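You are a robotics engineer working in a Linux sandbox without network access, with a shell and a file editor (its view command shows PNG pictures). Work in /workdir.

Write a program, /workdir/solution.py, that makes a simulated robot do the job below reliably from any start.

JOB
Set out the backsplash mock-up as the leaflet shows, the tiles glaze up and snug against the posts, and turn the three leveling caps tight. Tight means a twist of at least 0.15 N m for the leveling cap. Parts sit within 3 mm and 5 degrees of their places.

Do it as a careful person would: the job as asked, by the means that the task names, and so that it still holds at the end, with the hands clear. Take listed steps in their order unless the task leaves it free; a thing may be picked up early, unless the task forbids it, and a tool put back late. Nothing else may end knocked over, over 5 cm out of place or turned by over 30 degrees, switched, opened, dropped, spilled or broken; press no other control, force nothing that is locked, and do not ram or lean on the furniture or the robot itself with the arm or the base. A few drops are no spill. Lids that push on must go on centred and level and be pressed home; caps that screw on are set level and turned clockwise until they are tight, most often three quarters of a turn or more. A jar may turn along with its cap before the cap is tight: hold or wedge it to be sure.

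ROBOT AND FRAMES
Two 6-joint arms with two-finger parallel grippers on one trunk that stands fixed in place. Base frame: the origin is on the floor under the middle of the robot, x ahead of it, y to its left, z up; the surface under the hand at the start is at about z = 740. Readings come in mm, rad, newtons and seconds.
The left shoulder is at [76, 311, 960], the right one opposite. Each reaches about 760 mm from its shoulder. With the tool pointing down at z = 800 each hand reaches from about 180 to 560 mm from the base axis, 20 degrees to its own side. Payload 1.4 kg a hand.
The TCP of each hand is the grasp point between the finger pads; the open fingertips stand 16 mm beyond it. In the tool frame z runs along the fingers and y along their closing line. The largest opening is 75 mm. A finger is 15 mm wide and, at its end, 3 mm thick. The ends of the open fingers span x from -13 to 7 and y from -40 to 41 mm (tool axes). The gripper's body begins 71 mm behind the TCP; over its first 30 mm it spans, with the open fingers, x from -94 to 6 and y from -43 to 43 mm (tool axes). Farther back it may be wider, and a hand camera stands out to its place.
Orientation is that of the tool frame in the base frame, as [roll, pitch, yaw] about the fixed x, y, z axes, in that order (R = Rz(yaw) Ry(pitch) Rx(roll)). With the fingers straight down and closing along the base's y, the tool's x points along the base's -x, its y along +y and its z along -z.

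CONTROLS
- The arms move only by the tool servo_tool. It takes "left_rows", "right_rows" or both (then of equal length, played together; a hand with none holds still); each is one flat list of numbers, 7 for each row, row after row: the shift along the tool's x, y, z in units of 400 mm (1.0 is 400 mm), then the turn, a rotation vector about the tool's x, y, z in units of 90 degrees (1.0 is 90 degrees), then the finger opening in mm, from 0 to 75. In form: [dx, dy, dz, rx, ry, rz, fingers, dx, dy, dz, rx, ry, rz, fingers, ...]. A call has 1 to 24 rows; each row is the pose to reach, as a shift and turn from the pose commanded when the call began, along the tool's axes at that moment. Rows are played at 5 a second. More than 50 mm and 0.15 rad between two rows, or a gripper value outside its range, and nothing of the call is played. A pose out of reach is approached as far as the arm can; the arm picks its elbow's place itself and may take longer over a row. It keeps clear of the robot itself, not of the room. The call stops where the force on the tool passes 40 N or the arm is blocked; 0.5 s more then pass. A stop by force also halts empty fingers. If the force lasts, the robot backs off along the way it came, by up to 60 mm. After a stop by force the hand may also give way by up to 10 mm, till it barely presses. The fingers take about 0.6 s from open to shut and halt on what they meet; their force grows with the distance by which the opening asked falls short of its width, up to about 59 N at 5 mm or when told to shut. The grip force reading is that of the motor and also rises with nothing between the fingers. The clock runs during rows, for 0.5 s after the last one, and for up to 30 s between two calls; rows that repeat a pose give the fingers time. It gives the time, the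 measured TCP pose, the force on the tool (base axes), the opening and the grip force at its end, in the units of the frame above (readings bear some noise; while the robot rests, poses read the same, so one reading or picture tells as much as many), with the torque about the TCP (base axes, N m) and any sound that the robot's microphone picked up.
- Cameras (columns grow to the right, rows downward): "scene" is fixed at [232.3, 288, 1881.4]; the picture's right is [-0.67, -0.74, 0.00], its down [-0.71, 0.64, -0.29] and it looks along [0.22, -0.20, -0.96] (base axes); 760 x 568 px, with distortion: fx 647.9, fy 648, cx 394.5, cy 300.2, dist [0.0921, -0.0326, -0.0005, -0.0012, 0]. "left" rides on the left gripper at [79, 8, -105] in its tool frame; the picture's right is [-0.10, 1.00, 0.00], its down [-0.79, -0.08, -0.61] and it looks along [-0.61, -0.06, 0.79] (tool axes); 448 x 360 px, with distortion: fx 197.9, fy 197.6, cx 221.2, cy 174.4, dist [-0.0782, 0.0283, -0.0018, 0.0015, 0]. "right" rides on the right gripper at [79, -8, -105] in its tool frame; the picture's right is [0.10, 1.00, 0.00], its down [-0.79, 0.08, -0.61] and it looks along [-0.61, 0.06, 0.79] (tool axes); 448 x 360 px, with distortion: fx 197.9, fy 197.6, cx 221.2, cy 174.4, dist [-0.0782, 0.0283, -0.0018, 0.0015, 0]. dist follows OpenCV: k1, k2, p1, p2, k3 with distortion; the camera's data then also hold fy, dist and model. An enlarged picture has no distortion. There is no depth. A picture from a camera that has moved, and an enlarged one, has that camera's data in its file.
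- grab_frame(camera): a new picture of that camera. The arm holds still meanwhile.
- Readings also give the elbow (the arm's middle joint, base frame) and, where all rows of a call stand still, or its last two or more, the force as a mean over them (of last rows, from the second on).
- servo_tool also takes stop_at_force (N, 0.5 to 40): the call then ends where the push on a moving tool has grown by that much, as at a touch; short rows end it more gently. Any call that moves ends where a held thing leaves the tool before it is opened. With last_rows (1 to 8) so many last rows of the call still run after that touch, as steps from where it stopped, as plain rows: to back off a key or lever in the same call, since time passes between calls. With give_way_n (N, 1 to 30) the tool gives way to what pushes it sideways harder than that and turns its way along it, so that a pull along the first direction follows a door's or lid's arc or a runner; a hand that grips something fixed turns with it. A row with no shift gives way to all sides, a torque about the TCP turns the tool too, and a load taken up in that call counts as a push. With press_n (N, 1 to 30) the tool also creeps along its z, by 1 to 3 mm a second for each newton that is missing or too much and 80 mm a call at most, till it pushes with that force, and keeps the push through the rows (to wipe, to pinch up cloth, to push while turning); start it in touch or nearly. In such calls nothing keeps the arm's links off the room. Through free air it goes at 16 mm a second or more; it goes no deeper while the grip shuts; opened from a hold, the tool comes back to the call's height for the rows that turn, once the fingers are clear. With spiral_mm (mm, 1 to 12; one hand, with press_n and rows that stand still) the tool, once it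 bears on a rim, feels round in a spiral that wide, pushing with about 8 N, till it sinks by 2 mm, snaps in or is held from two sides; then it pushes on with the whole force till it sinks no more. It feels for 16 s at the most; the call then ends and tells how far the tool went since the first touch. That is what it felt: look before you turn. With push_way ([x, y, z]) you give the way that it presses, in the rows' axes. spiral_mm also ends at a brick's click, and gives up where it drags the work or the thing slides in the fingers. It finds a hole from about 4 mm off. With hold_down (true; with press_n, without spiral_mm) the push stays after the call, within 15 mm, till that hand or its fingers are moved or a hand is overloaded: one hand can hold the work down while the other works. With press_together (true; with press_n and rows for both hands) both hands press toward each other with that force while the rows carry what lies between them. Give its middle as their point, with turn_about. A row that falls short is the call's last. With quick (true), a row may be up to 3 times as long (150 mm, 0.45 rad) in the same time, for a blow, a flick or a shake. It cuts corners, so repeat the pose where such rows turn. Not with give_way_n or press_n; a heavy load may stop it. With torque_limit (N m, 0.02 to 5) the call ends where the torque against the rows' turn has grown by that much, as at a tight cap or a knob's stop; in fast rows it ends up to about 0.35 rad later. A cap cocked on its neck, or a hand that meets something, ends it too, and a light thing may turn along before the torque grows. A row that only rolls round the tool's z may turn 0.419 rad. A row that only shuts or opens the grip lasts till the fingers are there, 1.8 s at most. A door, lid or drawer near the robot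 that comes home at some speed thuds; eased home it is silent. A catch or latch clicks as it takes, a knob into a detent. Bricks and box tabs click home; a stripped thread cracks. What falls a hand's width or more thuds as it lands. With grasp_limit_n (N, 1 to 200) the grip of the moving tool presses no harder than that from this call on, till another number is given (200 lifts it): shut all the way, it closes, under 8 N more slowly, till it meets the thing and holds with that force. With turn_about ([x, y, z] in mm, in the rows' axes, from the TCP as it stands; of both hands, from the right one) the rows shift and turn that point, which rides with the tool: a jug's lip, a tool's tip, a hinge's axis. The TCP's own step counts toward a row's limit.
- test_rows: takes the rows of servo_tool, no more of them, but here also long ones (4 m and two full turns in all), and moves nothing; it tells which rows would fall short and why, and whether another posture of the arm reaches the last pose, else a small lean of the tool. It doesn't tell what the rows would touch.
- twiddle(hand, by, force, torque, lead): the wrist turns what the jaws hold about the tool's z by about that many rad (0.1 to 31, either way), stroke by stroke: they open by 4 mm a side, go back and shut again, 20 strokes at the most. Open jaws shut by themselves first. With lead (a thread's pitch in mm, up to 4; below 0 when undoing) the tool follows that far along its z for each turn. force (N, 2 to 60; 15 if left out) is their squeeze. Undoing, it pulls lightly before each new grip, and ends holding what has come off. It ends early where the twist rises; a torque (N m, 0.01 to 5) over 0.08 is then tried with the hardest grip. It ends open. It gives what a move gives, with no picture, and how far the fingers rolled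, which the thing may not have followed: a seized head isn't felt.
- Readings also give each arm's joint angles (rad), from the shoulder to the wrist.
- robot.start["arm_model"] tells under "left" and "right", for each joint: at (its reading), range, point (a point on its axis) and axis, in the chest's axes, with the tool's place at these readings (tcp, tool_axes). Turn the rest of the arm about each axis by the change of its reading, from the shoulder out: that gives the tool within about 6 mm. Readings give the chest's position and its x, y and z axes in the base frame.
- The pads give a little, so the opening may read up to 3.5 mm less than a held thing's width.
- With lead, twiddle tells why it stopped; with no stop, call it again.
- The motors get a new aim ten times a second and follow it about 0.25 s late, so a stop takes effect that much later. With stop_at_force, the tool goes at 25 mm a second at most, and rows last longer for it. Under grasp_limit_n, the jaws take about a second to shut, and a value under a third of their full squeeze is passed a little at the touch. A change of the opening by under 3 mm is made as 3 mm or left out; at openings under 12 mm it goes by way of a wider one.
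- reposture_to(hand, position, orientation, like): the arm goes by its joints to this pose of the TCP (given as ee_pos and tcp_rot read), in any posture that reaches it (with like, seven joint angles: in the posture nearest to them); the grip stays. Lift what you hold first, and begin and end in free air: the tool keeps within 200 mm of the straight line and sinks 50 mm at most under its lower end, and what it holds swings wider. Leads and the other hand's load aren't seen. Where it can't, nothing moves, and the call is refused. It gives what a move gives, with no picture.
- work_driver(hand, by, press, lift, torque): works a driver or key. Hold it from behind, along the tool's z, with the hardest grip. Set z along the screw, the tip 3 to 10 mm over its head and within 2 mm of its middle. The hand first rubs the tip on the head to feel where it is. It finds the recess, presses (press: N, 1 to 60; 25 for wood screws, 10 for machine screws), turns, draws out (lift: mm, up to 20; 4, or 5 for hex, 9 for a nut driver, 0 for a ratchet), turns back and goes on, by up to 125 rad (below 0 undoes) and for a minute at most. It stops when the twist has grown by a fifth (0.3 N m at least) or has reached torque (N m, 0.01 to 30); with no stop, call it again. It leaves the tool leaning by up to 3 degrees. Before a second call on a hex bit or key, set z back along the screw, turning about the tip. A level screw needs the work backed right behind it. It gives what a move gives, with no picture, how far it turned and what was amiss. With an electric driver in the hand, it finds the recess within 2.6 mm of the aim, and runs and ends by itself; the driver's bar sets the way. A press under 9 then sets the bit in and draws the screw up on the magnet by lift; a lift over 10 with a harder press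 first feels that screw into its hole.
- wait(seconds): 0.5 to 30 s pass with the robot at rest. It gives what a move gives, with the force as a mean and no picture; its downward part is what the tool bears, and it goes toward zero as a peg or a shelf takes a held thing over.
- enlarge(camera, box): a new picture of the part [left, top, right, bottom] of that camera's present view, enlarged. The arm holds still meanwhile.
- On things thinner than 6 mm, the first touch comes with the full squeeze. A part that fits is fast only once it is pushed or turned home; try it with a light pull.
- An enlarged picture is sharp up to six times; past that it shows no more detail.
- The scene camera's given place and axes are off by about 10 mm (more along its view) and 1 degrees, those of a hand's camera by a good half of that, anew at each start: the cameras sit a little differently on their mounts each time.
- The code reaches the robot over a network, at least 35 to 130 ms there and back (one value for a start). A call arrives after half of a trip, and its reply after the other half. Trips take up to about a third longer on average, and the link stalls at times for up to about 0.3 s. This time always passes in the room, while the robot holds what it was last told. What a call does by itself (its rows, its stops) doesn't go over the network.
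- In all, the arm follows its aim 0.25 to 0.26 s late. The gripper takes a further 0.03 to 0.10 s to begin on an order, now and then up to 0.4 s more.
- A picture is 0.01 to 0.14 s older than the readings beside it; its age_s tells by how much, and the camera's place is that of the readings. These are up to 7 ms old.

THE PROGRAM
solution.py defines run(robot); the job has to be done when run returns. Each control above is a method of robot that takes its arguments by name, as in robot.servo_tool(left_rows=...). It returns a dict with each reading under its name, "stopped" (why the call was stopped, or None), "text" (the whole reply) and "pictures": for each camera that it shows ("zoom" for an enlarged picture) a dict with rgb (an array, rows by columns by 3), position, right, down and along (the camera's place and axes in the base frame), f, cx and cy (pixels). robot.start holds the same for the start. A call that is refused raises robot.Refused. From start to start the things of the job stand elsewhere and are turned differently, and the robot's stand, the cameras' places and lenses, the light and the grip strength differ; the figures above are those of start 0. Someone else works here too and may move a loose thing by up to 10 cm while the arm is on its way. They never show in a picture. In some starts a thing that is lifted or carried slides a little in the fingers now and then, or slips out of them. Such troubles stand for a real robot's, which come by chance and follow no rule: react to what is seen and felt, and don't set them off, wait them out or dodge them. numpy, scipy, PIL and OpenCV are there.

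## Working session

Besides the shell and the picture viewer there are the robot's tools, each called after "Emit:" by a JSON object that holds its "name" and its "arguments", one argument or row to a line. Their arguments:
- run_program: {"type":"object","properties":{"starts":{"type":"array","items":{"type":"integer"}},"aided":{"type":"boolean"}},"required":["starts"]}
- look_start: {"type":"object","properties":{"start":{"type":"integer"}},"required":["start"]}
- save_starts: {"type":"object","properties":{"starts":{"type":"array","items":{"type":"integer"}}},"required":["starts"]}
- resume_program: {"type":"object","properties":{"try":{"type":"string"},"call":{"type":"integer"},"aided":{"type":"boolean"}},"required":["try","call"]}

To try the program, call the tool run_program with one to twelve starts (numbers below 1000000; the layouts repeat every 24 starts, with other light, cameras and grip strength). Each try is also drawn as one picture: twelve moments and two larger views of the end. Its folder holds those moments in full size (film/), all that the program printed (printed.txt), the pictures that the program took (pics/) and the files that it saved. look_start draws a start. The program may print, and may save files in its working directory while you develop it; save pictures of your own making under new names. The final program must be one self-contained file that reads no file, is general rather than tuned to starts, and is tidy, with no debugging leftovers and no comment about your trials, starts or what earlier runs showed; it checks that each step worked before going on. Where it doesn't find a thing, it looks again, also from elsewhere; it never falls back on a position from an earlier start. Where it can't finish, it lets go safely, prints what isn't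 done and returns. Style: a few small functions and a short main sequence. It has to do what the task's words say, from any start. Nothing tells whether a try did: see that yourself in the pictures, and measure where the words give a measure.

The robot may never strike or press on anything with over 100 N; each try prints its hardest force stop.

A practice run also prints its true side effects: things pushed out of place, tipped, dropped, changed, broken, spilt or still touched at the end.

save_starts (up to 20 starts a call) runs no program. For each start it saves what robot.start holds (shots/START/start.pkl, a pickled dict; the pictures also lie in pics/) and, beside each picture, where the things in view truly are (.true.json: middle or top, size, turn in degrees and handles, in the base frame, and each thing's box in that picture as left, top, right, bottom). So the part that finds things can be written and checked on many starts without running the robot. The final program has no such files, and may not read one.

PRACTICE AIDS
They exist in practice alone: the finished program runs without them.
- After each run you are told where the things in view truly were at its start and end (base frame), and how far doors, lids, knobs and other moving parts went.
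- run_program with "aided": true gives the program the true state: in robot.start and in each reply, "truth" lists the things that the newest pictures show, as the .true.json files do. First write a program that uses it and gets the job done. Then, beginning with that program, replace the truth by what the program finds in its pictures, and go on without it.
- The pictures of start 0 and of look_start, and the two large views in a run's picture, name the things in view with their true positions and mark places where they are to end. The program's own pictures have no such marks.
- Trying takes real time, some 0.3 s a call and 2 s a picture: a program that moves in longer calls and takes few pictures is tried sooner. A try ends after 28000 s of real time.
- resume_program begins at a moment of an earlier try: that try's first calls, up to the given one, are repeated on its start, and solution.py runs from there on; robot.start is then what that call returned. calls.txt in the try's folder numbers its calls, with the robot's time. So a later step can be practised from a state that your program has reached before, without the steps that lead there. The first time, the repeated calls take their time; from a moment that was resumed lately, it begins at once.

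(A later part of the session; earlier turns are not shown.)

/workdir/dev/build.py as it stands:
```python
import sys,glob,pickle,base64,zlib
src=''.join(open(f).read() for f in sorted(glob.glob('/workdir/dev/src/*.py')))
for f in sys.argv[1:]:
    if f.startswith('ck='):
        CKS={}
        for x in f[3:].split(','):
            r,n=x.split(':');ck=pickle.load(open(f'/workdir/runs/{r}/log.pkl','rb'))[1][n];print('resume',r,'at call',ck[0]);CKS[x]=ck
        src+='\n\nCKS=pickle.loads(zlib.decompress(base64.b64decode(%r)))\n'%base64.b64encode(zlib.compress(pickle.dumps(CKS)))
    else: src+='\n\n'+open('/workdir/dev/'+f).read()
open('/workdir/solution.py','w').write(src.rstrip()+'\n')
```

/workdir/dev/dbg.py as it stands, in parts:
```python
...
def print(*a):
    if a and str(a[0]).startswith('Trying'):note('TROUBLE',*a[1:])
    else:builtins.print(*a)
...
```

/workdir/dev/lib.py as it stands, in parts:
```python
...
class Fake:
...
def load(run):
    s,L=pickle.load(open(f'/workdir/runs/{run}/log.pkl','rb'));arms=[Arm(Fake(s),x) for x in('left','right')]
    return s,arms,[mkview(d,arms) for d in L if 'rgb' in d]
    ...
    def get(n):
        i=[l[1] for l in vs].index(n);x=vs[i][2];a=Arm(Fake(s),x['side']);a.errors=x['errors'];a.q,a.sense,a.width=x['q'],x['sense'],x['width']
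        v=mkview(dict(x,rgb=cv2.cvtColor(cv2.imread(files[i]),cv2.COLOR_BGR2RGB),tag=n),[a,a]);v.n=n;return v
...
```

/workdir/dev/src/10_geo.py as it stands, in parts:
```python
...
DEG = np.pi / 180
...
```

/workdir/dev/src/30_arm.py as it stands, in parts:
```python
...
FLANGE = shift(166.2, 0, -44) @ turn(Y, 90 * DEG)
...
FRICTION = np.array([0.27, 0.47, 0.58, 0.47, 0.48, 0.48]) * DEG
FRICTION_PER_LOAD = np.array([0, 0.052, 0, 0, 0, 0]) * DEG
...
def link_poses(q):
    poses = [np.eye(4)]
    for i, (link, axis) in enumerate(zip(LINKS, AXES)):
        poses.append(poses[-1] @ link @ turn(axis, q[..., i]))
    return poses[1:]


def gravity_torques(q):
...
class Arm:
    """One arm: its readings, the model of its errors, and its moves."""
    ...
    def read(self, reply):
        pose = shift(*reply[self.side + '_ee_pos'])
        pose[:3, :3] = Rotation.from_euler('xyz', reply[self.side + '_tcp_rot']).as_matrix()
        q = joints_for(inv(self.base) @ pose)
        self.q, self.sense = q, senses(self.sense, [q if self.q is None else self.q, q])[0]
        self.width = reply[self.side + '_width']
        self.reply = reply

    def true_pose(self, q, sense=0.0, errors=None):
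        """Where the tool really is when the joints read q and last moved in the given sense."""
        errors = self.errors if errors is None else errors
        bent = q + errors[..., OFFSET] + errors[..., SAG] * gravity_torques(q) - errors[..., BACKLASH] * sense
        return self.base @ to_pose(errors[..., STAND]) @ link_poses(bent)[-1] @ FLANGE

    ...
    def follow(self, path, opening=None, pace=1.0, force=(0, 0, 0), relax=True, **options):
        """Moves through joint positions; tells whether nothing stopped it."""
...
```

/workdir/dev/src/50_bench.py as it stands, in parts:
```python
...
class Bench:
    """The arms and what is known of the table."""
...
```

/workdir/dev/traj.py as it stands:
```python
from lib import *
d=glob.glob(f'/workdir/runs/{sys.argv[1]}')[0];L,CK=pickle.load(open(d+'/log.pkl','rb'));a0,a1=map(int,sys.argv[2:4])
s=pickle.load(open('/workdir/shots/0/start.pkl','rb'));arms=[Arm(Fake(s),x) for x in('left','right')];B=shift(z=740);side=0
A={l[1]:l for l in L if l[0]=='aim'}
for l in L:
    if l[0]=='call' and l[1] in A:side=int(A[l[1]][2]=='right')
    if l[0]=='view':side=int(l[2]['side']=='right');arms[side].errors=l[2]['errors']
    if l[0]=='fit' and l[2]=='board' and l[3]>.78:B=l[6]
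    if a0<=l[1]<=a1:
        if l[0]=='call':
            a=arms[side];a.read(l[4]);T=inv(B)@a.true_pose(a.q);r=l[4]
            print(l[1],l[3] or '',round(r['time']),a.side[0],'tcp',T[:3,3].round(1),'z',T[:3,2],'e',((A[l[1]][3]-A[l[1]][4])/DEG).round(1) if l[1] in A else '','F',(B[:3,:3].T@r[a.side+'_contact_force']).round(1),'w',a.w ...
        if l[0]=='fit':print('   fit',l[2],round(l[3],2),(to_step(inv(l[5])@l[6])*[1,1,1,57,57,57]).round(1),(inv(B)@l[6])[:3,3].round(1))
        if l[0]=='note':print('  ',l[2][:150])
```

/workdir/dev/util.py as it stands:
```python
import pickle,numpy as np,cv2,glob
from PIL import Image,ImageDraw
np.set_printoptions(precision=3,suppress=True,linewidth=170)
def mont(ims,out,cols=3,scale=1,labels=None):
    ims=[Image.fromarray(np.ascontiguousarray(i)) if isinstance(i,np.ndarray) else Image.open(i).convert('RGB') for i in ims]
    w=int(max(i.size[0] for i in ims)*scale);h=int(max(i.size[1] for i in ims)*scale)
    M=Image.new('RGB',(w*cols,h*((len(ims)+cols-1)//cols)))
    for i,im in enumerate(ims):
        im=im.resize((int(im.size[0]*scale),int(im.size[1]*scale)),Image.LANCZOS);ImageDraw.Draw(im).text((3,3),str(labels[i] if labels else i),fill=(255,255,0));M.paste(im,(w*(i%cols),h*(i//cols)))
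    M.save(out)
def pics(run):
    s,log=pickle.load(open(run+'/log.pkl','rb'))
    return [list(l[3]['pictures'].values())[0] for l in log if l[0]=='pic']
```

```bash
cd /workdir/dev; python3 traj.py 040_start27 700 719 | cut -c1-230; python3 traj.py 040_start42 562 626 | grep -v fit | cut -c1-230
```

```text
700  1265 l tcp [257.4 238.9  89.7] z [ 0.43 -0.3  -0.85] e [ 0.4 -1.   1.  -0.4 -0.   0.4] F [ 4.9 -5.1 -0.2] w 75.0 q [-0.34  0.9  -0.49  0.56 -0.01  0.06] 
   fit trim 0.99 [ 0.1 -3.2  1.4 -0.1  0.1 -0.7] [329.6 202.7 -21.1]
702  1268 l tcp [363.2 356.5  40.4] z [ 0.55 -0.2  -0.81] e [ 0.3 -0.5  0.7 -0.7 -0.2 -0.3] F [ 4.7 -1.8 -0.1] w 75.0 q [-0.08  1.08 -0.6   0.42  0.    0.07] 
   fit trim 0.99 [-0.6 -0.7 -0.3  0.3  0.1 -0. ] [330.1 201.9 -21.4]
   [703 t1268] end True [-0.6 -0.7 -0.3  0.3  0.1 -0. ] true-me None
704  1274 l tcp [319.5 205.5  43. ] z [ 0.5  -0.34 -0.8 ] e [ 0.3 -0.5  0.4 -0.7 -0.4  0.3] F [-4.2  2.5 -2. ] w 0.0 q [-0.41  1.09 -0.51  0.3   0.05  1.57] 
   fit trim 0.98 [-0.   1.5  0.4 -0.1 -0.1  0.4] [328.7 202.4 -21. ]
706  1277 l tcp [320.5 205.    3.3] z [ 0.51 -0.34 -0.79] e [ 0.2 -0.9  1.  -0.5 -0.2  0.3] F [ 0.   1.1 -1.2] w 0.0 q [-0.41  1.16 -0.49  0.18  0.05  1.56] 
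707  1279 l tcp [320.  205.7  21.2] z [ 0.51 -0.34 -0.79] e [ 0.3 -0.9  0.7 -0.5 -0.2  0.3] F [ 2.7 -2.3 -1.3] w 0.0 q [-0.41  1.12 -0.49  0.23  0.05  1.56] 
708  1280 l tcp [318.3 206.9   7.4] z [ 0.51 -0.34 -0.79] e [ 0.3 -0.2  0.1 -0.7 -0.2  0.3] F [-4.2  3.8  0.3] w 0.0 q [-0.41  1.15 -0.47  0.19  0.05  1.56] 
709  1282 l tcp [319.8 205.7   8.8] z [ 0.51 -0.34 -0.79] e [ 0.2 -0.3  0.2 -0.3 -0.3  0.2] F [-0.5  0.5 -0.8] w 0.0 q [-0.41  1.15 -0.48  0.19  0.06  1.58] 
710  1283 l tcp [320.7 205.9   9.7] z [ 0.51 -0.33 -0.79] e [ 0.2 -0.3  0.3 -0.6 -0.   0.1] F [-3.9  4.4  0.1] w 0.0 q [-0.41  1.15 -0.48  0.19  0.06  1.59] 
711  1284 l tcp [321.  206.1  10.1] z [ 0.51 -0.34 -0.79] e [ 0.2 -0.2  0.2 -0.2  0.1  0.2] F [-1.8  1.8 -0.5] w 0.0 q [-0.41  1.15 -0.48  0.19  0.06  1.6 ] 
712  1285 l tcp [323.6 203.7  12.2] z [ 0.52 -0.34 -0.78] e [ 0.2 -0.4  0.5  0.3 -0.  -0.1] F [ 7.3 -4.5 -0.4] w 0.0 q [-0.41  1.15 -0.48  0.18  0.06  1.61] 
713  1288 l tcp [318.3 206.5   1.8] z [ 0.51 -0.34 -0.79] e [ 0.3  0.6  0.4  0.7 -0.7 -0. ] F [-6.8  7.3  2.7] w 0.0 q [-0.41  1.16 -0.47  0.18  0.05  1.56] 
714  1290 l tcp [317.8 206.3   0.2] z [ 0.5  -0.34 -0.79] e [ 0.3  1.9  1.3  3.6 -1.1 -0.5] F [-2.7  4.2  3.6] w 0.0 q [-0.41  1.16 -0.47  0.18  0.05  1.56] 
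715  1295 l tcp [209.5 331.3  -8.1] z [ 0.48 -0.33 -0.82] e  F [ 2.4 -5.2  2.2] w 0.0 q [-0.34  0.71  0.5  -0.3   0.    1.63] 
716  1296 l tcp [208.1 332.7  -8.4] z [ 0.48 -0.33 -0.81] e [ 0.9  1.3  1.4  5.7  0.4 -1.3] F [ 1.9 -3.3  2.7] w 0.0 q [-0.34  0.71  0.51 -0.32 -0.    1.63] 
717  1298 l tcp [207.9 329.7  -6.7] z [ 0.48 -0.33 -0.81] e [ 0.4  0.1  0.2 -0.1 -0.2 -0. ] F [-2.9  2.4  0.6] w 0.0 q [-0.35  0.71  0.51 -0.32  0.    1.63] 
718  1300 l tcp [204.5 331.6  12.6] z [ 0.47 -0.32 -0.82] e [ 0.4 -0.4  0.1 -0.5 -0.   0.2] F [-0.6  0.7 -0.8] w 0.0 q [-0.35  0.64  0.51 -0.23  0.    1.62] 
   [718 t1300] drag trim l to [539.4 192.8] got [526.  192.5]
719  1305 l tcp [190.  332.8 113.4] z [ 0.11 -0.07 -0.99] e [ 0.5 -0.8  0.8 -0.4 -0.1  0.3] F [ 4.5 -2.6  0.7] w 75.0 q [-0.26  0.84 -0.54  1.09 -0.01  0.06] 
562  1037 l tcp [ 352.2 -126.9   59.3] z [ 0.71 -0.22 -0.67] e  F [-1.4 -1.2 -0.4] w 32.2 q [-0.23  1.16 -0.83  1.32  0.8  -1.66] 
563  1038 l tcp [ 357.8 -129.9   35.3] z [ 0.73 -0.22 -0.65] e [ 0.1 -1.1  1.  -0.6  0.4 -0.1] F [ 4.6  6.5 -0.9] w 32.2 q [-0.23  1.2  -0.78  1.26  0.83 -1.73] 
565  1041 l tcp [ 360.  -125.3    4.7] z [ 0.74 -0.21 -0.64] e [ 0.1 -1.3  0.4 -0.5  0.3  0.1] F [-1.3 -2.4 -1. ] w 32.2 q [-0.23  1.22 -0.72  1.17  0.83 -1.74] 
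566  1042 l tcp [ 358.9 -128.6   -4.9] z [ 0.73 -0.22 -0.64] e [ 0.1 -0.7  0.7 -0.5  0.  -0.1] F [-0.9 -2.5 -1.4] w 32.2 q [-0.23  1.24 -0.71  1.14  0.83 -1.74] 
567  1044 l tcp [ 358.5 -129.    10.1] z [ 0.73 -0.22 -0.64] e [ 0.1 -1.1  0.9 -0.3  0.1 -0.1] F [4.3 6.8 1.1] w 32.2 q [-0.23  1.22 -0.73  1.18  0.83 -1.73] 
568  1046 l tcp [ 358.3 -132.    -0.7] z [ 0.73 -0.22 -0.65] e [-0.  -1.2  2.2 -1.3  0.1 -0.1] F [5.6 7.1 0.4] w 32.2 q [-0.23  1.25 -0.75  1.16  0.83 -1.74] 
569  1047 l tcp [ 357.8 -132.9   -0.5] z [ 0.73 -0.22 -0.65] e [ 0.  -1.4  2.8 -1.5  0.1 -0.1] F [-0.3  0.2  1.1] w 13.0 q [-0.23  1.25 -0.76  1.16  0.83 -1.74] 
570  1049 l tcp [ 358.8 -129.8   11.9] z [ 0.74 -0.21 -0.64] e [ 0.1 -1.7  0.3  0.2  0.4 -0. ] F [-3.6 -6.3 -3. ] w 13.0 q [-0.23  1.24 -0.78  1.22  0.83 -1.74] 
   [570 t1049] pick trim l c 2.00 lean 50  w 13.00  [ 0.9  0.   1.2  0.  -0.1  0. ]
571  1054 l tcp [ 302.5 -169.3   53.3] z [ 0.55 -0.34 -0.76] e [0. 0. 0. 0. 0. 0.] F [-2.5 -6.2 -5. ] w 13.0 q [-0.25  1.28 -1.08  1.21  0.68 -1.5 ] stopped in row 18 (left hand): the force on the tool passed its limit 
572 {'seconds': 1.2} 1055 l tcp [ 305.2 -162.8   59. ] z [ 0.56 -0.33 -0.76] e  F [-5.5 -9.6 -2.1] w 13.0 q [-0.25  1.27 -1.09  1.26  0.68 -1.5 ] 
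573  1057 l tcp [ 310.3 -150.8   30.7] z [ 0.58 -0.27 -0.76] e [0. 0. 0. 0. 0. 0.] F [ 5.3  9.  -8.1] w 13.0 q [-0.25  1.31 -1.06  1.26  0.68 -1.5 ] stopped in row 4 (left hand): the force on the tool passed its limit a
574 {'seconds': 1.2} 1059 l tcp [ 304.8 -161.2   52.7] z [ 0.56 -0.32 -0.76] e  F [-5.2 -8.2 -1.9] w 13.0 q [-0.25  1.29 -1.1   1.26  0.67 -1.5 ] 
575  1064 l tcp [ 306.7 -155.6  101.3] z [ 0.55 -0.33 -0.77] e  F [-4.1 -8.3 -3.4] w 13.0 q [-0.25  1.19 -1.09  1.33  0.67 -1.5 ] 
576  1070 l tcp [ 283.2 -119.1  143.5] z [ 0.42 -0.32 -0.85] e  F [ -6.1 -11.6  -0.9] w 13.0 q [-0.28  1.04 -1.02  1.37  0.52 -1.24] 
577  1075 l tcp [248.1 -88.2 160.4] z [ 0.25 -0.29 -0.92] e  F [ -4.6 -10.8   0.3] w 13.0 q [-0.32  0.99 -1.    1.37  0.34 -0.95] 
578  1080 l tcp [209.7 -65.5 170.2] z [ 0.06 -0.28 -0.96] e  F [ 3.4  5.5 -4.2] w 13.0 q [-0.37  0.95 -0.97  1.32  0.17 -0.66] 
579  1086 l tcp [170.6 -65.  185.1] z [-0.15 -0.31 -0.94] e  F [-2.6 -3.5 -0.2] w 13.0 q [-0.41  0.91 -0.96  1.19  0.02 -0.4 ] 
580  1091 l tcp [139.3 -61.4 177.9] z [-0.31 -0.25 -0.92] e  F [-1.6 -3.   1. ] w 13.0 q [-0.43  0.95 -0.98  1.12 -0.13 -0.14] 
581  1097 l tcp [112.3 -63.8 132.1] z [-0.43 -0.14 -0.89] e  F [-0.7 -2.4  0. ] w 13.0 q [-0.44  1.07 -1.02  1.05 -0.3   0.14] 
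582  1102 l tcp [ 75.7 -78.5 179.8] z [-0.61 -0.2  -0.77] e  F [ 2.5  4.3 -3.6] w 13.0 q [-0.46  0.99 -0.97  0.87 -0.4   0.32] 
583  1108 l tcp [ 26.4 -63.6 148.1] z [-0.78 -0.05 -0.63] e  F [-0.7 -2.2  1.2] w 13.0 q [-0.5   0.93 -0.66  0.5  -0.63  0.71] 
584  1110 l tcp [ 25.7 -68.8  74.3] z [-0.77 -0.05 -0.63] e [ 0.2  2.7  0.1 -0.6 -2.1 -1.4] F [ 5.   6.  -2.6] w 13.0 q [-0.5   1.02 -0.54  0.3  -0.63  0.71] 
585 {'seconds': 1.2} 1112 l tcp [ 25.6 -68.7  74.3] z [-0.77 -0.05 -0.63] e  F [ 3.9  4.3 -2.4] w 13.0 q [-0.5   1.02 -0.54  0.3  -0.62  0.71] 
   [586 t1112] held [0.81] [ 0.4  0.2  0.3  0.  -1.8  0.2]
588  1117 l tcp [573.3  53.7 242.9] z [-0.06 -0.4  -0.92] e  F [-1.3 -1.5 -1.9] w 13.0 q [ 0.61  0.01  0.13  1.   -0.22  0.17] 
589  1120 l tcp [607.  198.3 246.7] z [ 0.06 -0.21 -0.98] e [-4.5  3.3 -5.5  3.8  6.1 -3.2] F [-1.1 -0.5 -2.9] w 13.0 q [ 0.98 -0.26  0.33  1.23 -0.11  0.06] 
590  1125 r tcp [ -2.9  29.  136.7] z [ 0.04 -0.2  -0.98] e [-0.1  0.4 -1.4  0.6 -0.  -0.2] F [ 0.5 -3.4  1. ] w 74.9 q [ 0.43  0.8  -0.57  1.15 -0.02  0.11] 
592  1130 r tcp [-318.1  380.7  264.7] z [-0.21 -0.14 -0.97] e [ 0.1  0.   0.2 -0.5  0.   0.4] F [ 1.8  0.8 -0.8] w 74.9 q [-0.9  -0.2   0.23  1.31  0.   -0.01] 
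593  1135 r tcp [-318.2  380.9  264.7] z [-0.21 -0.14 -0.97] e  F [-0.4 -0.8  0.2] w 74.9 q [-0.9  -0.2   0.23  1.31 -0.   -0.01] 
594  1138 l tcp [ 25.  -69.2  70.3] z [-0.77 -0.04 -0.63] e [ 0.2  1.9  0.9 -0.8 -2.  -1.5] F [ 3.7  3.9 -2.3] w 13.0 q [-0.5   1.04 -0.57  0.31 -0.63  0.71] 
597  1141 l tcp [ 24.3 -70.9  66.4] z [-0.76 -0.04 -0.65] e [-0.   2.6  0.5 -0.5 -1.4 -1.3] F [-6.1 -7.2 -1. ] w 13.0 q [-0.5   1.07 -0.62  0.35 -0.62  0.72] 
598  1143 l tcp [ 32.3 -63.9  63. ] z [-0.74 -0.03 -0.67] e [-0.1  1.7 -0.7 -0.1 -1.8 -1.4] F [-2.2 -1.4 -3.1] w 13.0 q [-0.5   1.05 -0.57  0.36 -0.61  0.72] 
599  1145 l tcp [ 29.4 -68.   57.8] z [-0.76 -0.04 -0.65] e [-0.2  2.5 -0.5  0.4 -1.8 -1.4] F [ 5.   6.4 -1.8] w 13.0 q [-0.5   1.06 -0.55  0.31 -0.61  0.72] 
600  1146 l tcp [ 32.9 -60.   59.2] z [-0.74 -0.03 -0.67] e [-0.3  1.6 -1.   0.2 -1.7 -1.6] F [-1.4  0.1 -4.4] w 13.0 q [-0.51  1.03 -0.53  0.33 -0.61  0.72] 
601  1148 l tcp [ 26.3 -64.8  62. ] z [-0.76 -0.05 -0.65] e [-0.1  2.9 -0.   0.2 -1.6 -1.5] F [-3.9 -4.7 -1.4] w 13.0 q [-0.51  1.04 -0.53  0.29 -0.61  0.72] 
602  1150 l tcp [ 33.5 -56.6  56.5] z [-0.74 -0.03 -0.67] e [-0.2  1.4 -0.7  0.  -1.7 -1.4] F [ 1.4  1.3 -4. ] w 13.0 q [-0.51  1.02 -0.5   0.31 -0.61  0.72] 
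603  1152 l tcp [ 28.7 -60.6  56.7] z [-0.76 -0.04 -0.65] e [-0.1  2.7 -0.  -0.2 -1.9 -1.4] F [ 2.4  3.3 -0.7] w 13.0 q [-0.51  1.03 -0.5   0.27 -0.61  0.72] 
604  1154 l tcp [ 30.5 -58.3  58.6] z [-0.75 -0.04 -0.67] e [ 0.   1.5 -0.1 -0.  -2.  -1.5] F [ 0.2  1.  -2.1] w 13.0 q [-0.51  1.03 -0.51  0.31 -0.6   0.72] 
   [604 t1154] TROUBLE the left hand does not come to rest where it should
605  1158 l tcp [ 246.  -115.9   51.5] z [-0.73 -0.27 -0.63] e [ 0.4  3.3 -0.8  2.1 -0.4  0.5] F [-0.8 -2.2 -2.6] w 13.0 q [-0.1   0.74  0.09  0.02 -0.69  0.81] 
606  1162 l tcp [ 245.8 -119.9   21.6] z [-0.73 -0.27 -0.62] e [ 0.2  2.7 -0.6  2.8 -0.3  0.7] F [-1.2 -3.1 -2.4] w 13.0 q [-0.1   0.82  0.09 -0.07 -0.69  0.8 ] 
607  1164 l tcp [ 242.1 -128.1   39. ] z [-0.74 -0.31 -0.59] e [ 0.1  1.8 -0.7  2.  -0.3  0.6] F [-1.6 -6.2 -3.5] w 13.0 q [-0.1   0.79  0.1  -0.12 -0.69  0.79] 
608  1164 l tcp [ 241.7 -128.9   40.1] z [-0.75 -0.31 -0.59] e [ 0.   1.8 -0.5  2.  -0.1  0.6] F [ 0.2 -1.  -2.7] w 24.1 q [-0.1   0.79  0.1  -0.12 -0.7   0.79] 
609  1167 l tcp [ 235.6 -140.4  105.3] z [-0.76 -0.37 -0.53] e [ 0.2  3.6 -1.   4.1 -0.1  1. ] F [1.1 1.4 1.5] w 24.1 q [-0.1   0.66  0.1  -0.1  -0.69  0.78] 
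610  1170 l tcp [ 230.8 -104.   134.7] z [-0.19 -0.39 -0.9 ] e [ 0.1  4.5 -2.2  3.4 -0.6 -0. ] F [-1.7 -4.2  0.1] w 74.5 q [-0.29  0.77 -0.47  0.75 -0.02  0.03] 
612  1173 l tcp [ 355.2 -110.5   65.6] z [-0.09 -0.28 -0.96] e [ 0.4  3.9 -1.9  3.2  0.9  0.3] F [ 0.1 -2.5 -0.9] w 74.5 q [-0.04  0.8  -0.28  0.67 -0.04  0.02] 
   [613 t1173] end True [ 1.  -0.2 -1.4 -0.3 -0.1 -0.3] true-me None
614  1178 l tcp [ 232.7 -147.    80.2] z [-0.76 -0.28 -0.58] e [ 0.1  4.  -0.8  3.5  0.1  0.7] F [ 0.7 -1.6  1.3] w 32.1 q [-0.1   0.79 -0.09  0.09 -0.73  0.78] 
616  1181 l tcp [ 232.  -146.3   44.5] z [-0.75 -0.28 -0.59] e [ 0.1  2.9 -0.2  3.   0.3  0.4] F [-0.2 -1.3 -1.3] w 32.1 q [-0.1   0.86 -0.06  0.01 -0.72  0.79] 
617  1183 l tcp [ 231.  -149.8   32.8] z [-0.75 -0.29 -0.59] e [0.2 3.1 0.2 3.1 0.  0.6] F [-0.5 -3.8 -0.3] w 32.1 q [-0.1   0.89 -0.07 -0.03 -0.71  0.78] 
618  1186 l tcp [ 234.9 -141.2   38.7] z [-0.75 -0.27 -0.6 ] e [ 0.2  2.5 -0.1  2.9  0.2  0.6] F [-1.7 -7.  -1.3] w 32.1 q [-0.1   0.86 -0.04 -0.   -0.72  0.79] 
619  1188 l tcp [ 234.7 -146.4   30.1] z [-0.75 -0.29 -0.59] e [0.1 3.2 0.  3.3 0.1 0.7] F [-1.6 -6.4 -1.4] w 32.1 q [-0.1   0.88 -0.04 -0.05 -0.72  0.79] 
620  1190 l tcp [ 238.  -136.1   31.1] z [-0.75 -0.27 -0.6 ] e [ 0.2  2.1 -0.5  3.5 -0.   0.8] F [-0.9 -3.9 -3.8] w 32.1 q [-0.1   0.86 -0.   -0.03 -0.72  0.78] 
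621  1192 l tcp [ 235.7 -142.1   28.9] z [-0.76 -0.28 -0.59] e [0.2 3.3 0.2 2.8 0.2 0.6] F [1.6 3.6 0.1] w 32.1 q [-0.1   0.87 -0.01 -0.06 -0.72  0.79] 
622  1194 l tcp [ 237.6 -133.6   32.3] z [-0.75 -0.27 -0.6 ] e [ 0.3  2.2 -0.1  3.1  0.1  0.5] F [-0.  -0.2 -1.5] w 32.1 q [-0.1   0.84  0.01 -0.04 -0.72  0.79] 
623  1197 l tcp [ 236.8 -135.6   25.3] z [-0.75 -0.28 -0.6 ] e [ 0.4  3.4 -0.2  2.7 -0.   0.6] F [ 0.3  0.2 -0.5] w 32.1 q [-0.1   0.86  0.02 -0.08 -0.72  0.79] 
624  1199 l tcp [ 238.4 -129.1   29.8] z [-0.75 -0.27 -0.6 ] e [ 0.4  2.4 -0.6  3.6  0.1  0.7] F [-1.3 -1.9 -1.4] w 32.1 q [-0.1   0.84  0.04 -0.07 -0.72  0.79] 
   [624 t1199] TROUBLE the left hand does not come to rest where it should
625  1201 l tcp [ 232.8 -146.4   80.9] z [-0.76 -0.29 -0.59] e [ 0.1  3.9 -0.6  3.4  0.2  0.3] F [0.6 0.7 0.4] w 32.1 q [-0.1   0.78 -0.07  0.08 -0.72  0.79] 
```

```bash
cd /workdir/dev; cat > t48.py <<'E'
from lib import *
import re
s=pickle.load(open('/workdir/shots/0/start.pkl','rb'));arms={x:Arm(Fake(s),x) for x in('left','right')}
allr=[]
for d in sorted(glob.glob('/workdir/runs/0[34]*_start*')):
    if int(d.split('/')[-1][:3])<int(sys.argv[1]):continue
    try:L,CK=pickle.load(open(d+'/log.pkl','rb'))
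    except Exception: continue
    calls={l[1]:l for l in L if l[0]=='call'};views={l[1] for l in L if l[0]=='view'}
    seg={'left':[[]],'right':[[]]};why={'left':['start'],'right':['start']}
    for l in L:
        if l[0]!='aim':continue
        c=calls.get(l[1]);side=l[2];a=arms[side]
        if c and (c[4]['stopped'] or 'out of reach' in c[4]['text']):
            w=str(c[4]['stopped'] or 'reach');w='force' if 'force' in w else 'torque' if 'torque' in w or 'twist' in w else 'left' if 'left the' in w else w[:30]
            if seg[side][-1] or len(seg[side])==1:seg[side].append([]);why[side].append('%d:%s'%(l[1],w))
            else:why[side][-1]+='+'+w[0]
            continue
        q=l[4];z=a.true_pose(q)[2,3]
        if l[1]+1 in views and z>815 and q[2]>-.8:
            fr=FRICTION+FRICTION_PER_LOAD*np.abs(gravity_torques(q));r=(l[3]-q)/fr;seg[side][-1].append(r)
            if len(seg[side])==1:allr.append(r)
    out=[]
    for side in seg:
        for w,r in zip(why[side],seg[side]):
            if len(r)>=3:
                m=np.median(np.abs(r).max(1))
                if m>1.7 or 'force' in w or 'reach' in w:out.append('%s %s n%d m%.1f'%(side[0],w,len(r),m))
    if out:print(d.split('/')[-1],out)
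allr=np.array(allr);print(len(allr));print(np.percentile(allr,[0.1,1,10,50,90,99,99.9],axis=0))
E
python3 t48.py 34; python3 - <<'E'
import pickle
L,CK=pickle.load(open('/workdir/runs/040_start42/log.pkl','rb'))
for l in L:
    if l[0]=='call' and l[1] in(571,573): print(l[4]['text'][:900]);print()
E
```

```text
035_start3 ['r 942:torque n3 m1.8']
036_start2 ['r 691:torque n6 m1.9']
039_start20 ['r 725:torque+t n3 m2.3']
039_start22 ['r 784:torque+t n3 m3.5']
039_start23 ['r 667:torque n6 m2.1']
040_start27 ['l start n456 m1.9']
040_start42 ['l 571:force+f n14 m7.5']
3921
[[-2.17 -1.86 -3.91 -2.64 -1.28 -1.42]
 [-1.25 -1.3  -2.5  -2.   -0.92 -0.91]
 [-0.68 -0.63 -1.21 -1.   -0.5  -0.45]
 [ 0.02 -0.13 -0.06 -0.03 -0.03  0.04]
 [ 0.98  0.27  1.34  0.89  0.44  0.67]
 [ 2.1   0.75  3.13  2.03  0.83  1.47]
 [ 2.79  1.15  4.32  2.66  1.35  1.93]]
time: 1053.5
left_ee_pos: [618.8, 228.9, 818.5]
left_tcp_rot: [-2.993, 0.682, -1.787]
left_contact_force: [6.6, -1.1, -5.0]
left_ft_torque: [-0.04, -0.08, 0.0]
left_width: 13.0
left_grip_force: 60.0
left_joint angles: [0.253, 1.283, 0.0, 0.48, 1.216, 2.251, 1.497]
left_elbow: [323.8, 232.1, 1034.8]
right_ee_pos: [200.4, -478.7, 1027.7]
right_tcp_rot: [-3.138, 0.237, 2.245]
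right_contact_force: [-0.7, 0.0, -0.2]
right_ft_torque: [0.01, -0.01, 0.01]
right_width: 74.9
right_grip_force: 0.0
right_joint angles: [-0.902, -0.201, 0.0, 1.801, 1.306, 1.573, -0.005]
right_elbow: [39.9, -273.8, 1219.2]
left joints allow a turn about the tool's z of: [0.0, -0.524]
chest position: [0.1, -0.0, 960.1]
chest axes: [[1.0, 0.0, 0.0], [0.0, 1.0, 0.0], [0.0, 0.0, 1.0]]
stops so far: 1, the hardest at 40 N
stopped in row 18 (left hand): the force on the tool passed its limit at 40 N (the readings are from af

time: 1057.0
left_ee_pos: [598.8, 232.7, 794.2]
left_tcp_rot: [-3.118, 0.677, -1.862]
left_contact_force: [-9.9, 3.2, -8.1]
left_ft_torque: [0.02, 0.01, 0.02]
left_width: 13.0
left_grip_force: 60.0
left_joint angles: [0.253, 1.319, 0.0, 0.494, 1.269, 2.246, 1.503]
left_elbow: [327.2, 231.1, 1025.9]
right_ee_pos: [200.4, -478.7, 1027.7]
right_tcp_rot: [-3.138, 0.237, 2.245]
right_contact_force: [0.6, 0.0, -0.8]
right_ft_torque: [0.02, 0.03, 0.01]
right_width: 74.9
right_grip_force: 0.1
right_joint angles: [-0.902, -0.201, 0.0, 1.801, 1.306, 1.573, -0.005]
right_elbow: [39.9, -273.8, 1219.2]
left joints allow a turn about the tool's z of: [0.0, -0.524]
chest position: [0.2, -0.0, 960.1]
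chest axes: [[1.0, 0.0, 0.0], [0.0, 1.0, 0.0], [0.0, 0.0, 1.0]]
stops so far: 2, the hardest at 40 N
stopped in row 4 (left hand): the force on the tool passed its limit at 40 N (the readings are from after
```

```bash
cd /workdir/dev; grep -l reposture *.py; python3 - <<'E'
import pickle
L,CK=pickle.load(open('/workdir/runs/040_start42/log.pkl','rb'))
for l in L:
    if l[0]=='call' and l[1] in(571,573): print(l[4]['stopped']);print(l[4]['text'][800:])
E
```

```text
stopped in row 18 (left hand): the force on the tool passed its limit at 40 N (the readings are from after the stop); the commanded pose is now the measured one
pped in row 18 (left hand): the force on the tool passed its limit at 40 N (the readings are from after the stop); the commanded pose is now the measured one
stopped in row 4 (left hand): the force on the tool passed its limit at 40 N (the readings are from after the stop); the commanded pose is now the measured one
ed in row 4 (left hand): the force on the tool passed its limit at 40 N (the readings are from after the stop); the commanded pose is now the measured one
```

```bash
cd /workdir/dev; cat > t49.py <<'E'
from lib import *
from scipy.optimize import least_squares
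s=pickle.load(open('/workdir/shots/0/start.pkl','rb'));arms={x:Arm(Fake(s),x) for x in('left','right')}
def fk(q): return link_poses(q)[-1]@FLANGE
for d in sorted(glob.glob('/workdir/runs/%s_start*'%sys.argv[1])):
    L,CK=pickle.load(open(d+'/log.pkl','rb'))
    calls={l[1]:l for l in L if l[0]=='call'};views={l[1] for l in L if l[0]=='view'}
    seg={'left':[],'right':[]};stopped=set()
    for l in L:
        if l[0]!='aim':continue
        c=calls.get(l[1]);side=l[2];a=arms[side]
        if c and (c[4]['stopped'] or 'out of reach' in c[4]['text']):stopped.add(side)
        if side in stopped:continue
        q=l[4];z=a.true_pose(q)[2,3]
        if l[1]+1 in views and z>815 and q[2]>-.6:seg[side].append((l[3]-q)/DEG)
    for side,r in seg.items():
        r=np.array(r);n=len(r)//3
        print(d.split('/')[-1],side[0],len(r),np.median(r[:n],0).round(1),np.median(r[n:2*n],0).round(1),np.median(r[2*n:],0).round(1))
E
python3 t49.py 040
```

```text
040_start26 l 20 [-0.1 -0.1 -0.3  0.1  0.1 -0.1] [-0.  -0.1 -0.1 -0.1  0.1 -0.1] [-0.1 -0.3  0.3 -0.1  0.1 -0. ]
040_start26 r 70 [ 0.  -0.1 -0.1 -0.  -0.   0. ] [ 0.1 -0.2  0.1 -0.1 -0.   0. ] [ 0.1 -0.3  0.2 -0.  -0.1  0. ]
040_start27 l 350 [ 0.3 -0.4  0.2 -0.2 -0.1  0.3] [ 0.3 -0.7  0.7 -0.2 -0.1  0.4] [ 0.4 -0.8  0.9 -0.3 -0.1  0.5]
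040_start27 r 223 [-0.1 -0.1  0.  -0.1 -0.1 -0. ] [-0.1 -0.2  0.1 -0.1 -0.1 -0.1] [-0.  -0.3  0.6 -0.4 -0.1 -0.1]
040_start28 l 19 [-0.1 -0.1 -0.2  0.   0.1  0. ] [-0.1 -0.  -0.4  0.2  0.1 -0. ] [-0.1  0.1 -0.4  0.3  0.   0.1]
040_start28 r 70 [ 0.  -0.1 -0.1  0.2  0.   0. ] [ 0.   0.  -0.5  0.5 -0.1 -0. ] [-0.1 -0.2 -0.6  0.5 -0.  -0.1]
040_start32 l 55 [-0.1 -0.  -0.3  0.1  0.1  0.1] [ 0.1  0.1 -0.5  0.1  0.   0.2] [ 0.1 -0.1  0.  -0.1  0.1  0.1]
040_start32 r 20 [-0.  -0.1  0.  -0.2 -0.1 -0. ] [-0.1 -0.1 -0.2  0.   0.1 -0. ] [ 0.  -0.2 -0.2 -0.  -0.1  0.1]
040_start38 l 25 [ 0.  -0.2 -0.2 -0.   0.1  0. ] [-0.  -0.2 -0.1 -0.  -0.   0.1] [ 0.1 -0.2 -0.1  0.1 -0.   0.1]
040_start38 r 72 [-0.  -0.2 -0.  -0.   0.  -0. ] [ 0.  -0.3  0.3 -0.2 -0.  -0. ] [-0.  -0.4  0.3 -0.3 -0.  -0. ]
040_start40 l 41 [-0.  -0.1 -0.  -0.   0.1 -0. ] [ 0.  -0.1  0.  -0.   0.1 -0.1] [ 0.1  0.  -0.2  0.1  0.  -0. ]
040_start40 r 47 [-0.1 -0.3  0.1 -0.1 -0.1  0. ] [-0.1 -0.1 -0.3  0.1  0.1  0. ] [ 0.1  0.2 -0.6  0.3  0.1  0. ]
040_start42 l 21 [ 0.1 -0.  -0.4  0.1  0.1 -0. ] [-0.  -0.2 -0.4  0.1  0.1 -0.1] [-0.1 -0.6  0.  -0.2  0.1 -0.1]
040_start42 r 33 [ 0.  -0.  -0.2  0.1 -0.   0.1] [-0.1 -0.2 -0.3 -0.  -0.  -0.1] [-0.   0.1 -0.6  0.2 -0.  -0.1]
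040_start66 l 17 [-0.1 -0.1 -0.1 -0.1  0.1 -0. ] [ 0.  -0.  -0.1 -0.   0.1  0. ] [-0.1 -0.1 -0.1  0.4 -0.   0. ]
040_start66 r 36 [-0.1 -0.   0.  -0.1 -0.  -0.1] [-0.1 -0.3  0.2 -0.2  0.  -0. ] [ 0.  -0.3 -0.1  0.1  0.1  0.1]
```

```bash
cd /workdir/dev; cat > p13.py <<'E'
np.set_printoptions(precision=2,suppress=True,linewidth=190)
def run(robot):
    b=Bench(robot);a=b.arms[0]
    Q=[np.array(q) for q in([0.3,0.6,-0.2,0.9,0,0],[-0.5,0.8,-0.4,0.7,-.3,.6],[0.1,0.5,0.2,0.5,0.4,-1],[0.3,0.6,-0.2,0.9,0,0])]
    def tour(tag):
        for q in Q:
            a.follow(q[None]);a.read(robot.wait(seconds=.6));print(tag,(a.q-q)/DEG,round(a.true_pose(a.q)[2,3]))
    def sync():
        pose=a.base@link_poses(a.aim)[-1]@FLANGE;q0=a.q;t=a.reply['time']
        r=robot.reposture_to(hand=a.side,position=pose[:3,3].tolist(),orientation=Rotation.from_matrix(pose[:3,:3]).as_euler('xyz').tolist(),like=list(a.reply[a.side+'_joint angles']))
        a.read(r);print('sync',(a.q-q0)/DEG,(a.aim-a.q)/DEG,r['time']-t,r['stopped'],r['text'][-200:])
    tour('w');tour('a');sync();tour('b')
    a.aim=a.aim+np.array([1,-1,2,-2,1,2])*DEG
    tour('c');sync();tour('d')
E
python3 build.py p13.py
```

```text
(no output)
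```

Emit:
{"name": "run_program", "arguments": {
  "starts": [0]
}}

```text
start 0: the program ran to its end; ended at 108 s after 47 calls; force stops 0; side effects: none; picture: runs/041_start0/film.png
truly, at the start (base frame, mm): tile mock-up board middle [477.0, 31.0, 769.0], turned -95.0 degrees; cream half tile middle [697.0, -362.0, 745.0], turned -111.0 degrees; teal subway tile middle [284.0, 285.0, 745.0], turned -13.0 degrees; teal subway tile middle [610.0, 473.0, 745.0], turned -100.0 degrees; cream half tile middle [477.0, -342.0, 745.0], turned -80.0 degrees; teal subway tile middle [642.0, 271.0, 745.0], turned 9.0 degrees; cream subway tile middle [499.0, 312.0, 745.0], turned -57.0 degrees; teal subway tile middle [496.0, 516.0, 745.0], turned -154.0 degrees; joint spacer middle [687.0, -270.0, 752.0], turned -119.0 degrees; joint spacer middle [308.0, -391.0, 752.0], turned 157.0 degrees; edge trim middle [307.0, -77.0, 745.0], turned -102.0 degrees; leveling cap middle [391.0, -272.0, 757.0], turned 101.0 degrees; leveling cap middle [388.0, -363.0, 757.0], turned 162.0 degrees; leveling cap middle [407.0, -437.0, 757.0], turned -70.0 degrees
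truly, at the end (base frame, mm): tile mock-up board middle [477.0, 31.0, 769.0], turned -95.0 degrees; cream half tile middle [697.0, -362.0, 745.0], turned -111.0 degrees; teal subway tile middle [284.0, 285.0, 745.0], turned -13.0 degrees; teal subway tile middle [610.0, 473.0, 745.0], turned -100.0 degrees; cream half tile middle [477.0, -342.0, 745.0], turned -80.0 degrees; teal subway tile middle [642.0, 271.0, 745.0], turned 9.0 degrees; cream subway tile middle [499.0, 312.0, 745.0], turned -57.0 degrees; teal subway tile middle [496.0, 516.0, 745.0], turned -154.0 degrees; joint spacer middle [687.0, -270.0, 752.0], turned -119.0 degrees; joint spacer middle [308.0, -391.0, 752.0], turned 157.0 degrees; edge trim middle [307.0, -77.0, 745.0], turned -102.0 degrees; leveling cap middle [391.0, -272.0, 757.0], turned 101.0 degrees; leveling cap middle [388.0, -363.0, 757.0], turned 162.0 degrees; leveling cap middle [407.0, -437.0, 757.0], turned -70.0 degrees
w [ 0.02  0.24  0.46 -0.25 -0.09 -0.01] 885
w [-0.11 -0.05  0.36 -0.23 -0.07  0.19] 864
w [ 0.18  0.14  0.27 -0.28 -0.    0.02] 838
w [ 0.04  0.2  -0.23  0.42  0.03  0.23] 888
a [ 0.19  0.11  0.15  0.07 -0.32 -0.01] 887
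a [-0.23 -0.04  0.39 -0.11  0.12  0.14] 863
a [ 0.1   0.04 -0.02  0.04 -0.03 -0.03] 840
a [ 0.06  0.51 -0.24  0.06  0.02  0.25] 886
sync [-0.02 -0.02  0.01  0.01 -0.01  0.03] [ 0.11 -0.46  0.23 -0.07 -0.12 -0.22] 0.7999999999999972 None t_joint angles: [-0.545, 0.082, 0.0, 1.735, 1.319, 1.587, -0.538]
right_elbow: [96.0, -322.2, 1223.1]
chest position: [-0.1, 0.2, 960.0]
chest axes: [[1.0, 0.0, 0.0], [0.0, 1.0, 0.0], [0.0, 0.0, 1.0]]
b [ 0.04  0.24  0.03 -0.06 -0.05 -0.16] 887
b [-0.1   0.42 -0.41 -0.04 -0.03  0.11] 863
b [ 0.21 -0.13  0.35  0.04 -0.05 -0.17] 839
b [ 0.17  0.06  0.25 -0.21 -0.01  0.36] 887
c [-0.64  0.26 -1.82  1.97 -1.05 -1.98] 895
c [-0.19  3.19 -7.64  3.65 -1.43 -1.51] 875
c [-0.96  1.3  -2.7   3.13 -0.86 -2.45] 841
c [-0.84  1.69 -2.62  2.31 -1.21 -1.69] 888
sync [ 0.78 -0.23  1.73 -1.35  0.43  1.48] [ 0.21 -1.43  0.89 -0.96  0.68  0.26] 0.9000000000000057 None t_joint angles: [-0.545, 0.082, 0.0, 1.735, 1.319, 1.587, -0.538]
right_elbow: [96.0, -322.2, 1223.1]
chest position: [-0.1, 0.2, 960.0]
chest axes: [[1.0, 0.0, 0.0], [0.0, 1.0, 0.0], [0.0, 0.0, 1.0]]
d [ 0.06  0.37 -0.23  0.19  0.14  0.25] 887
d [-0.07  0.71 -1.05  0.53 -0.23  0.35] 864
d [-0.04  0.29 -0.19  0.16  0.01 -0.04] 839
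d [ 0.1   0.41 -0.37  0.06 -0.21  0.01] 887
```

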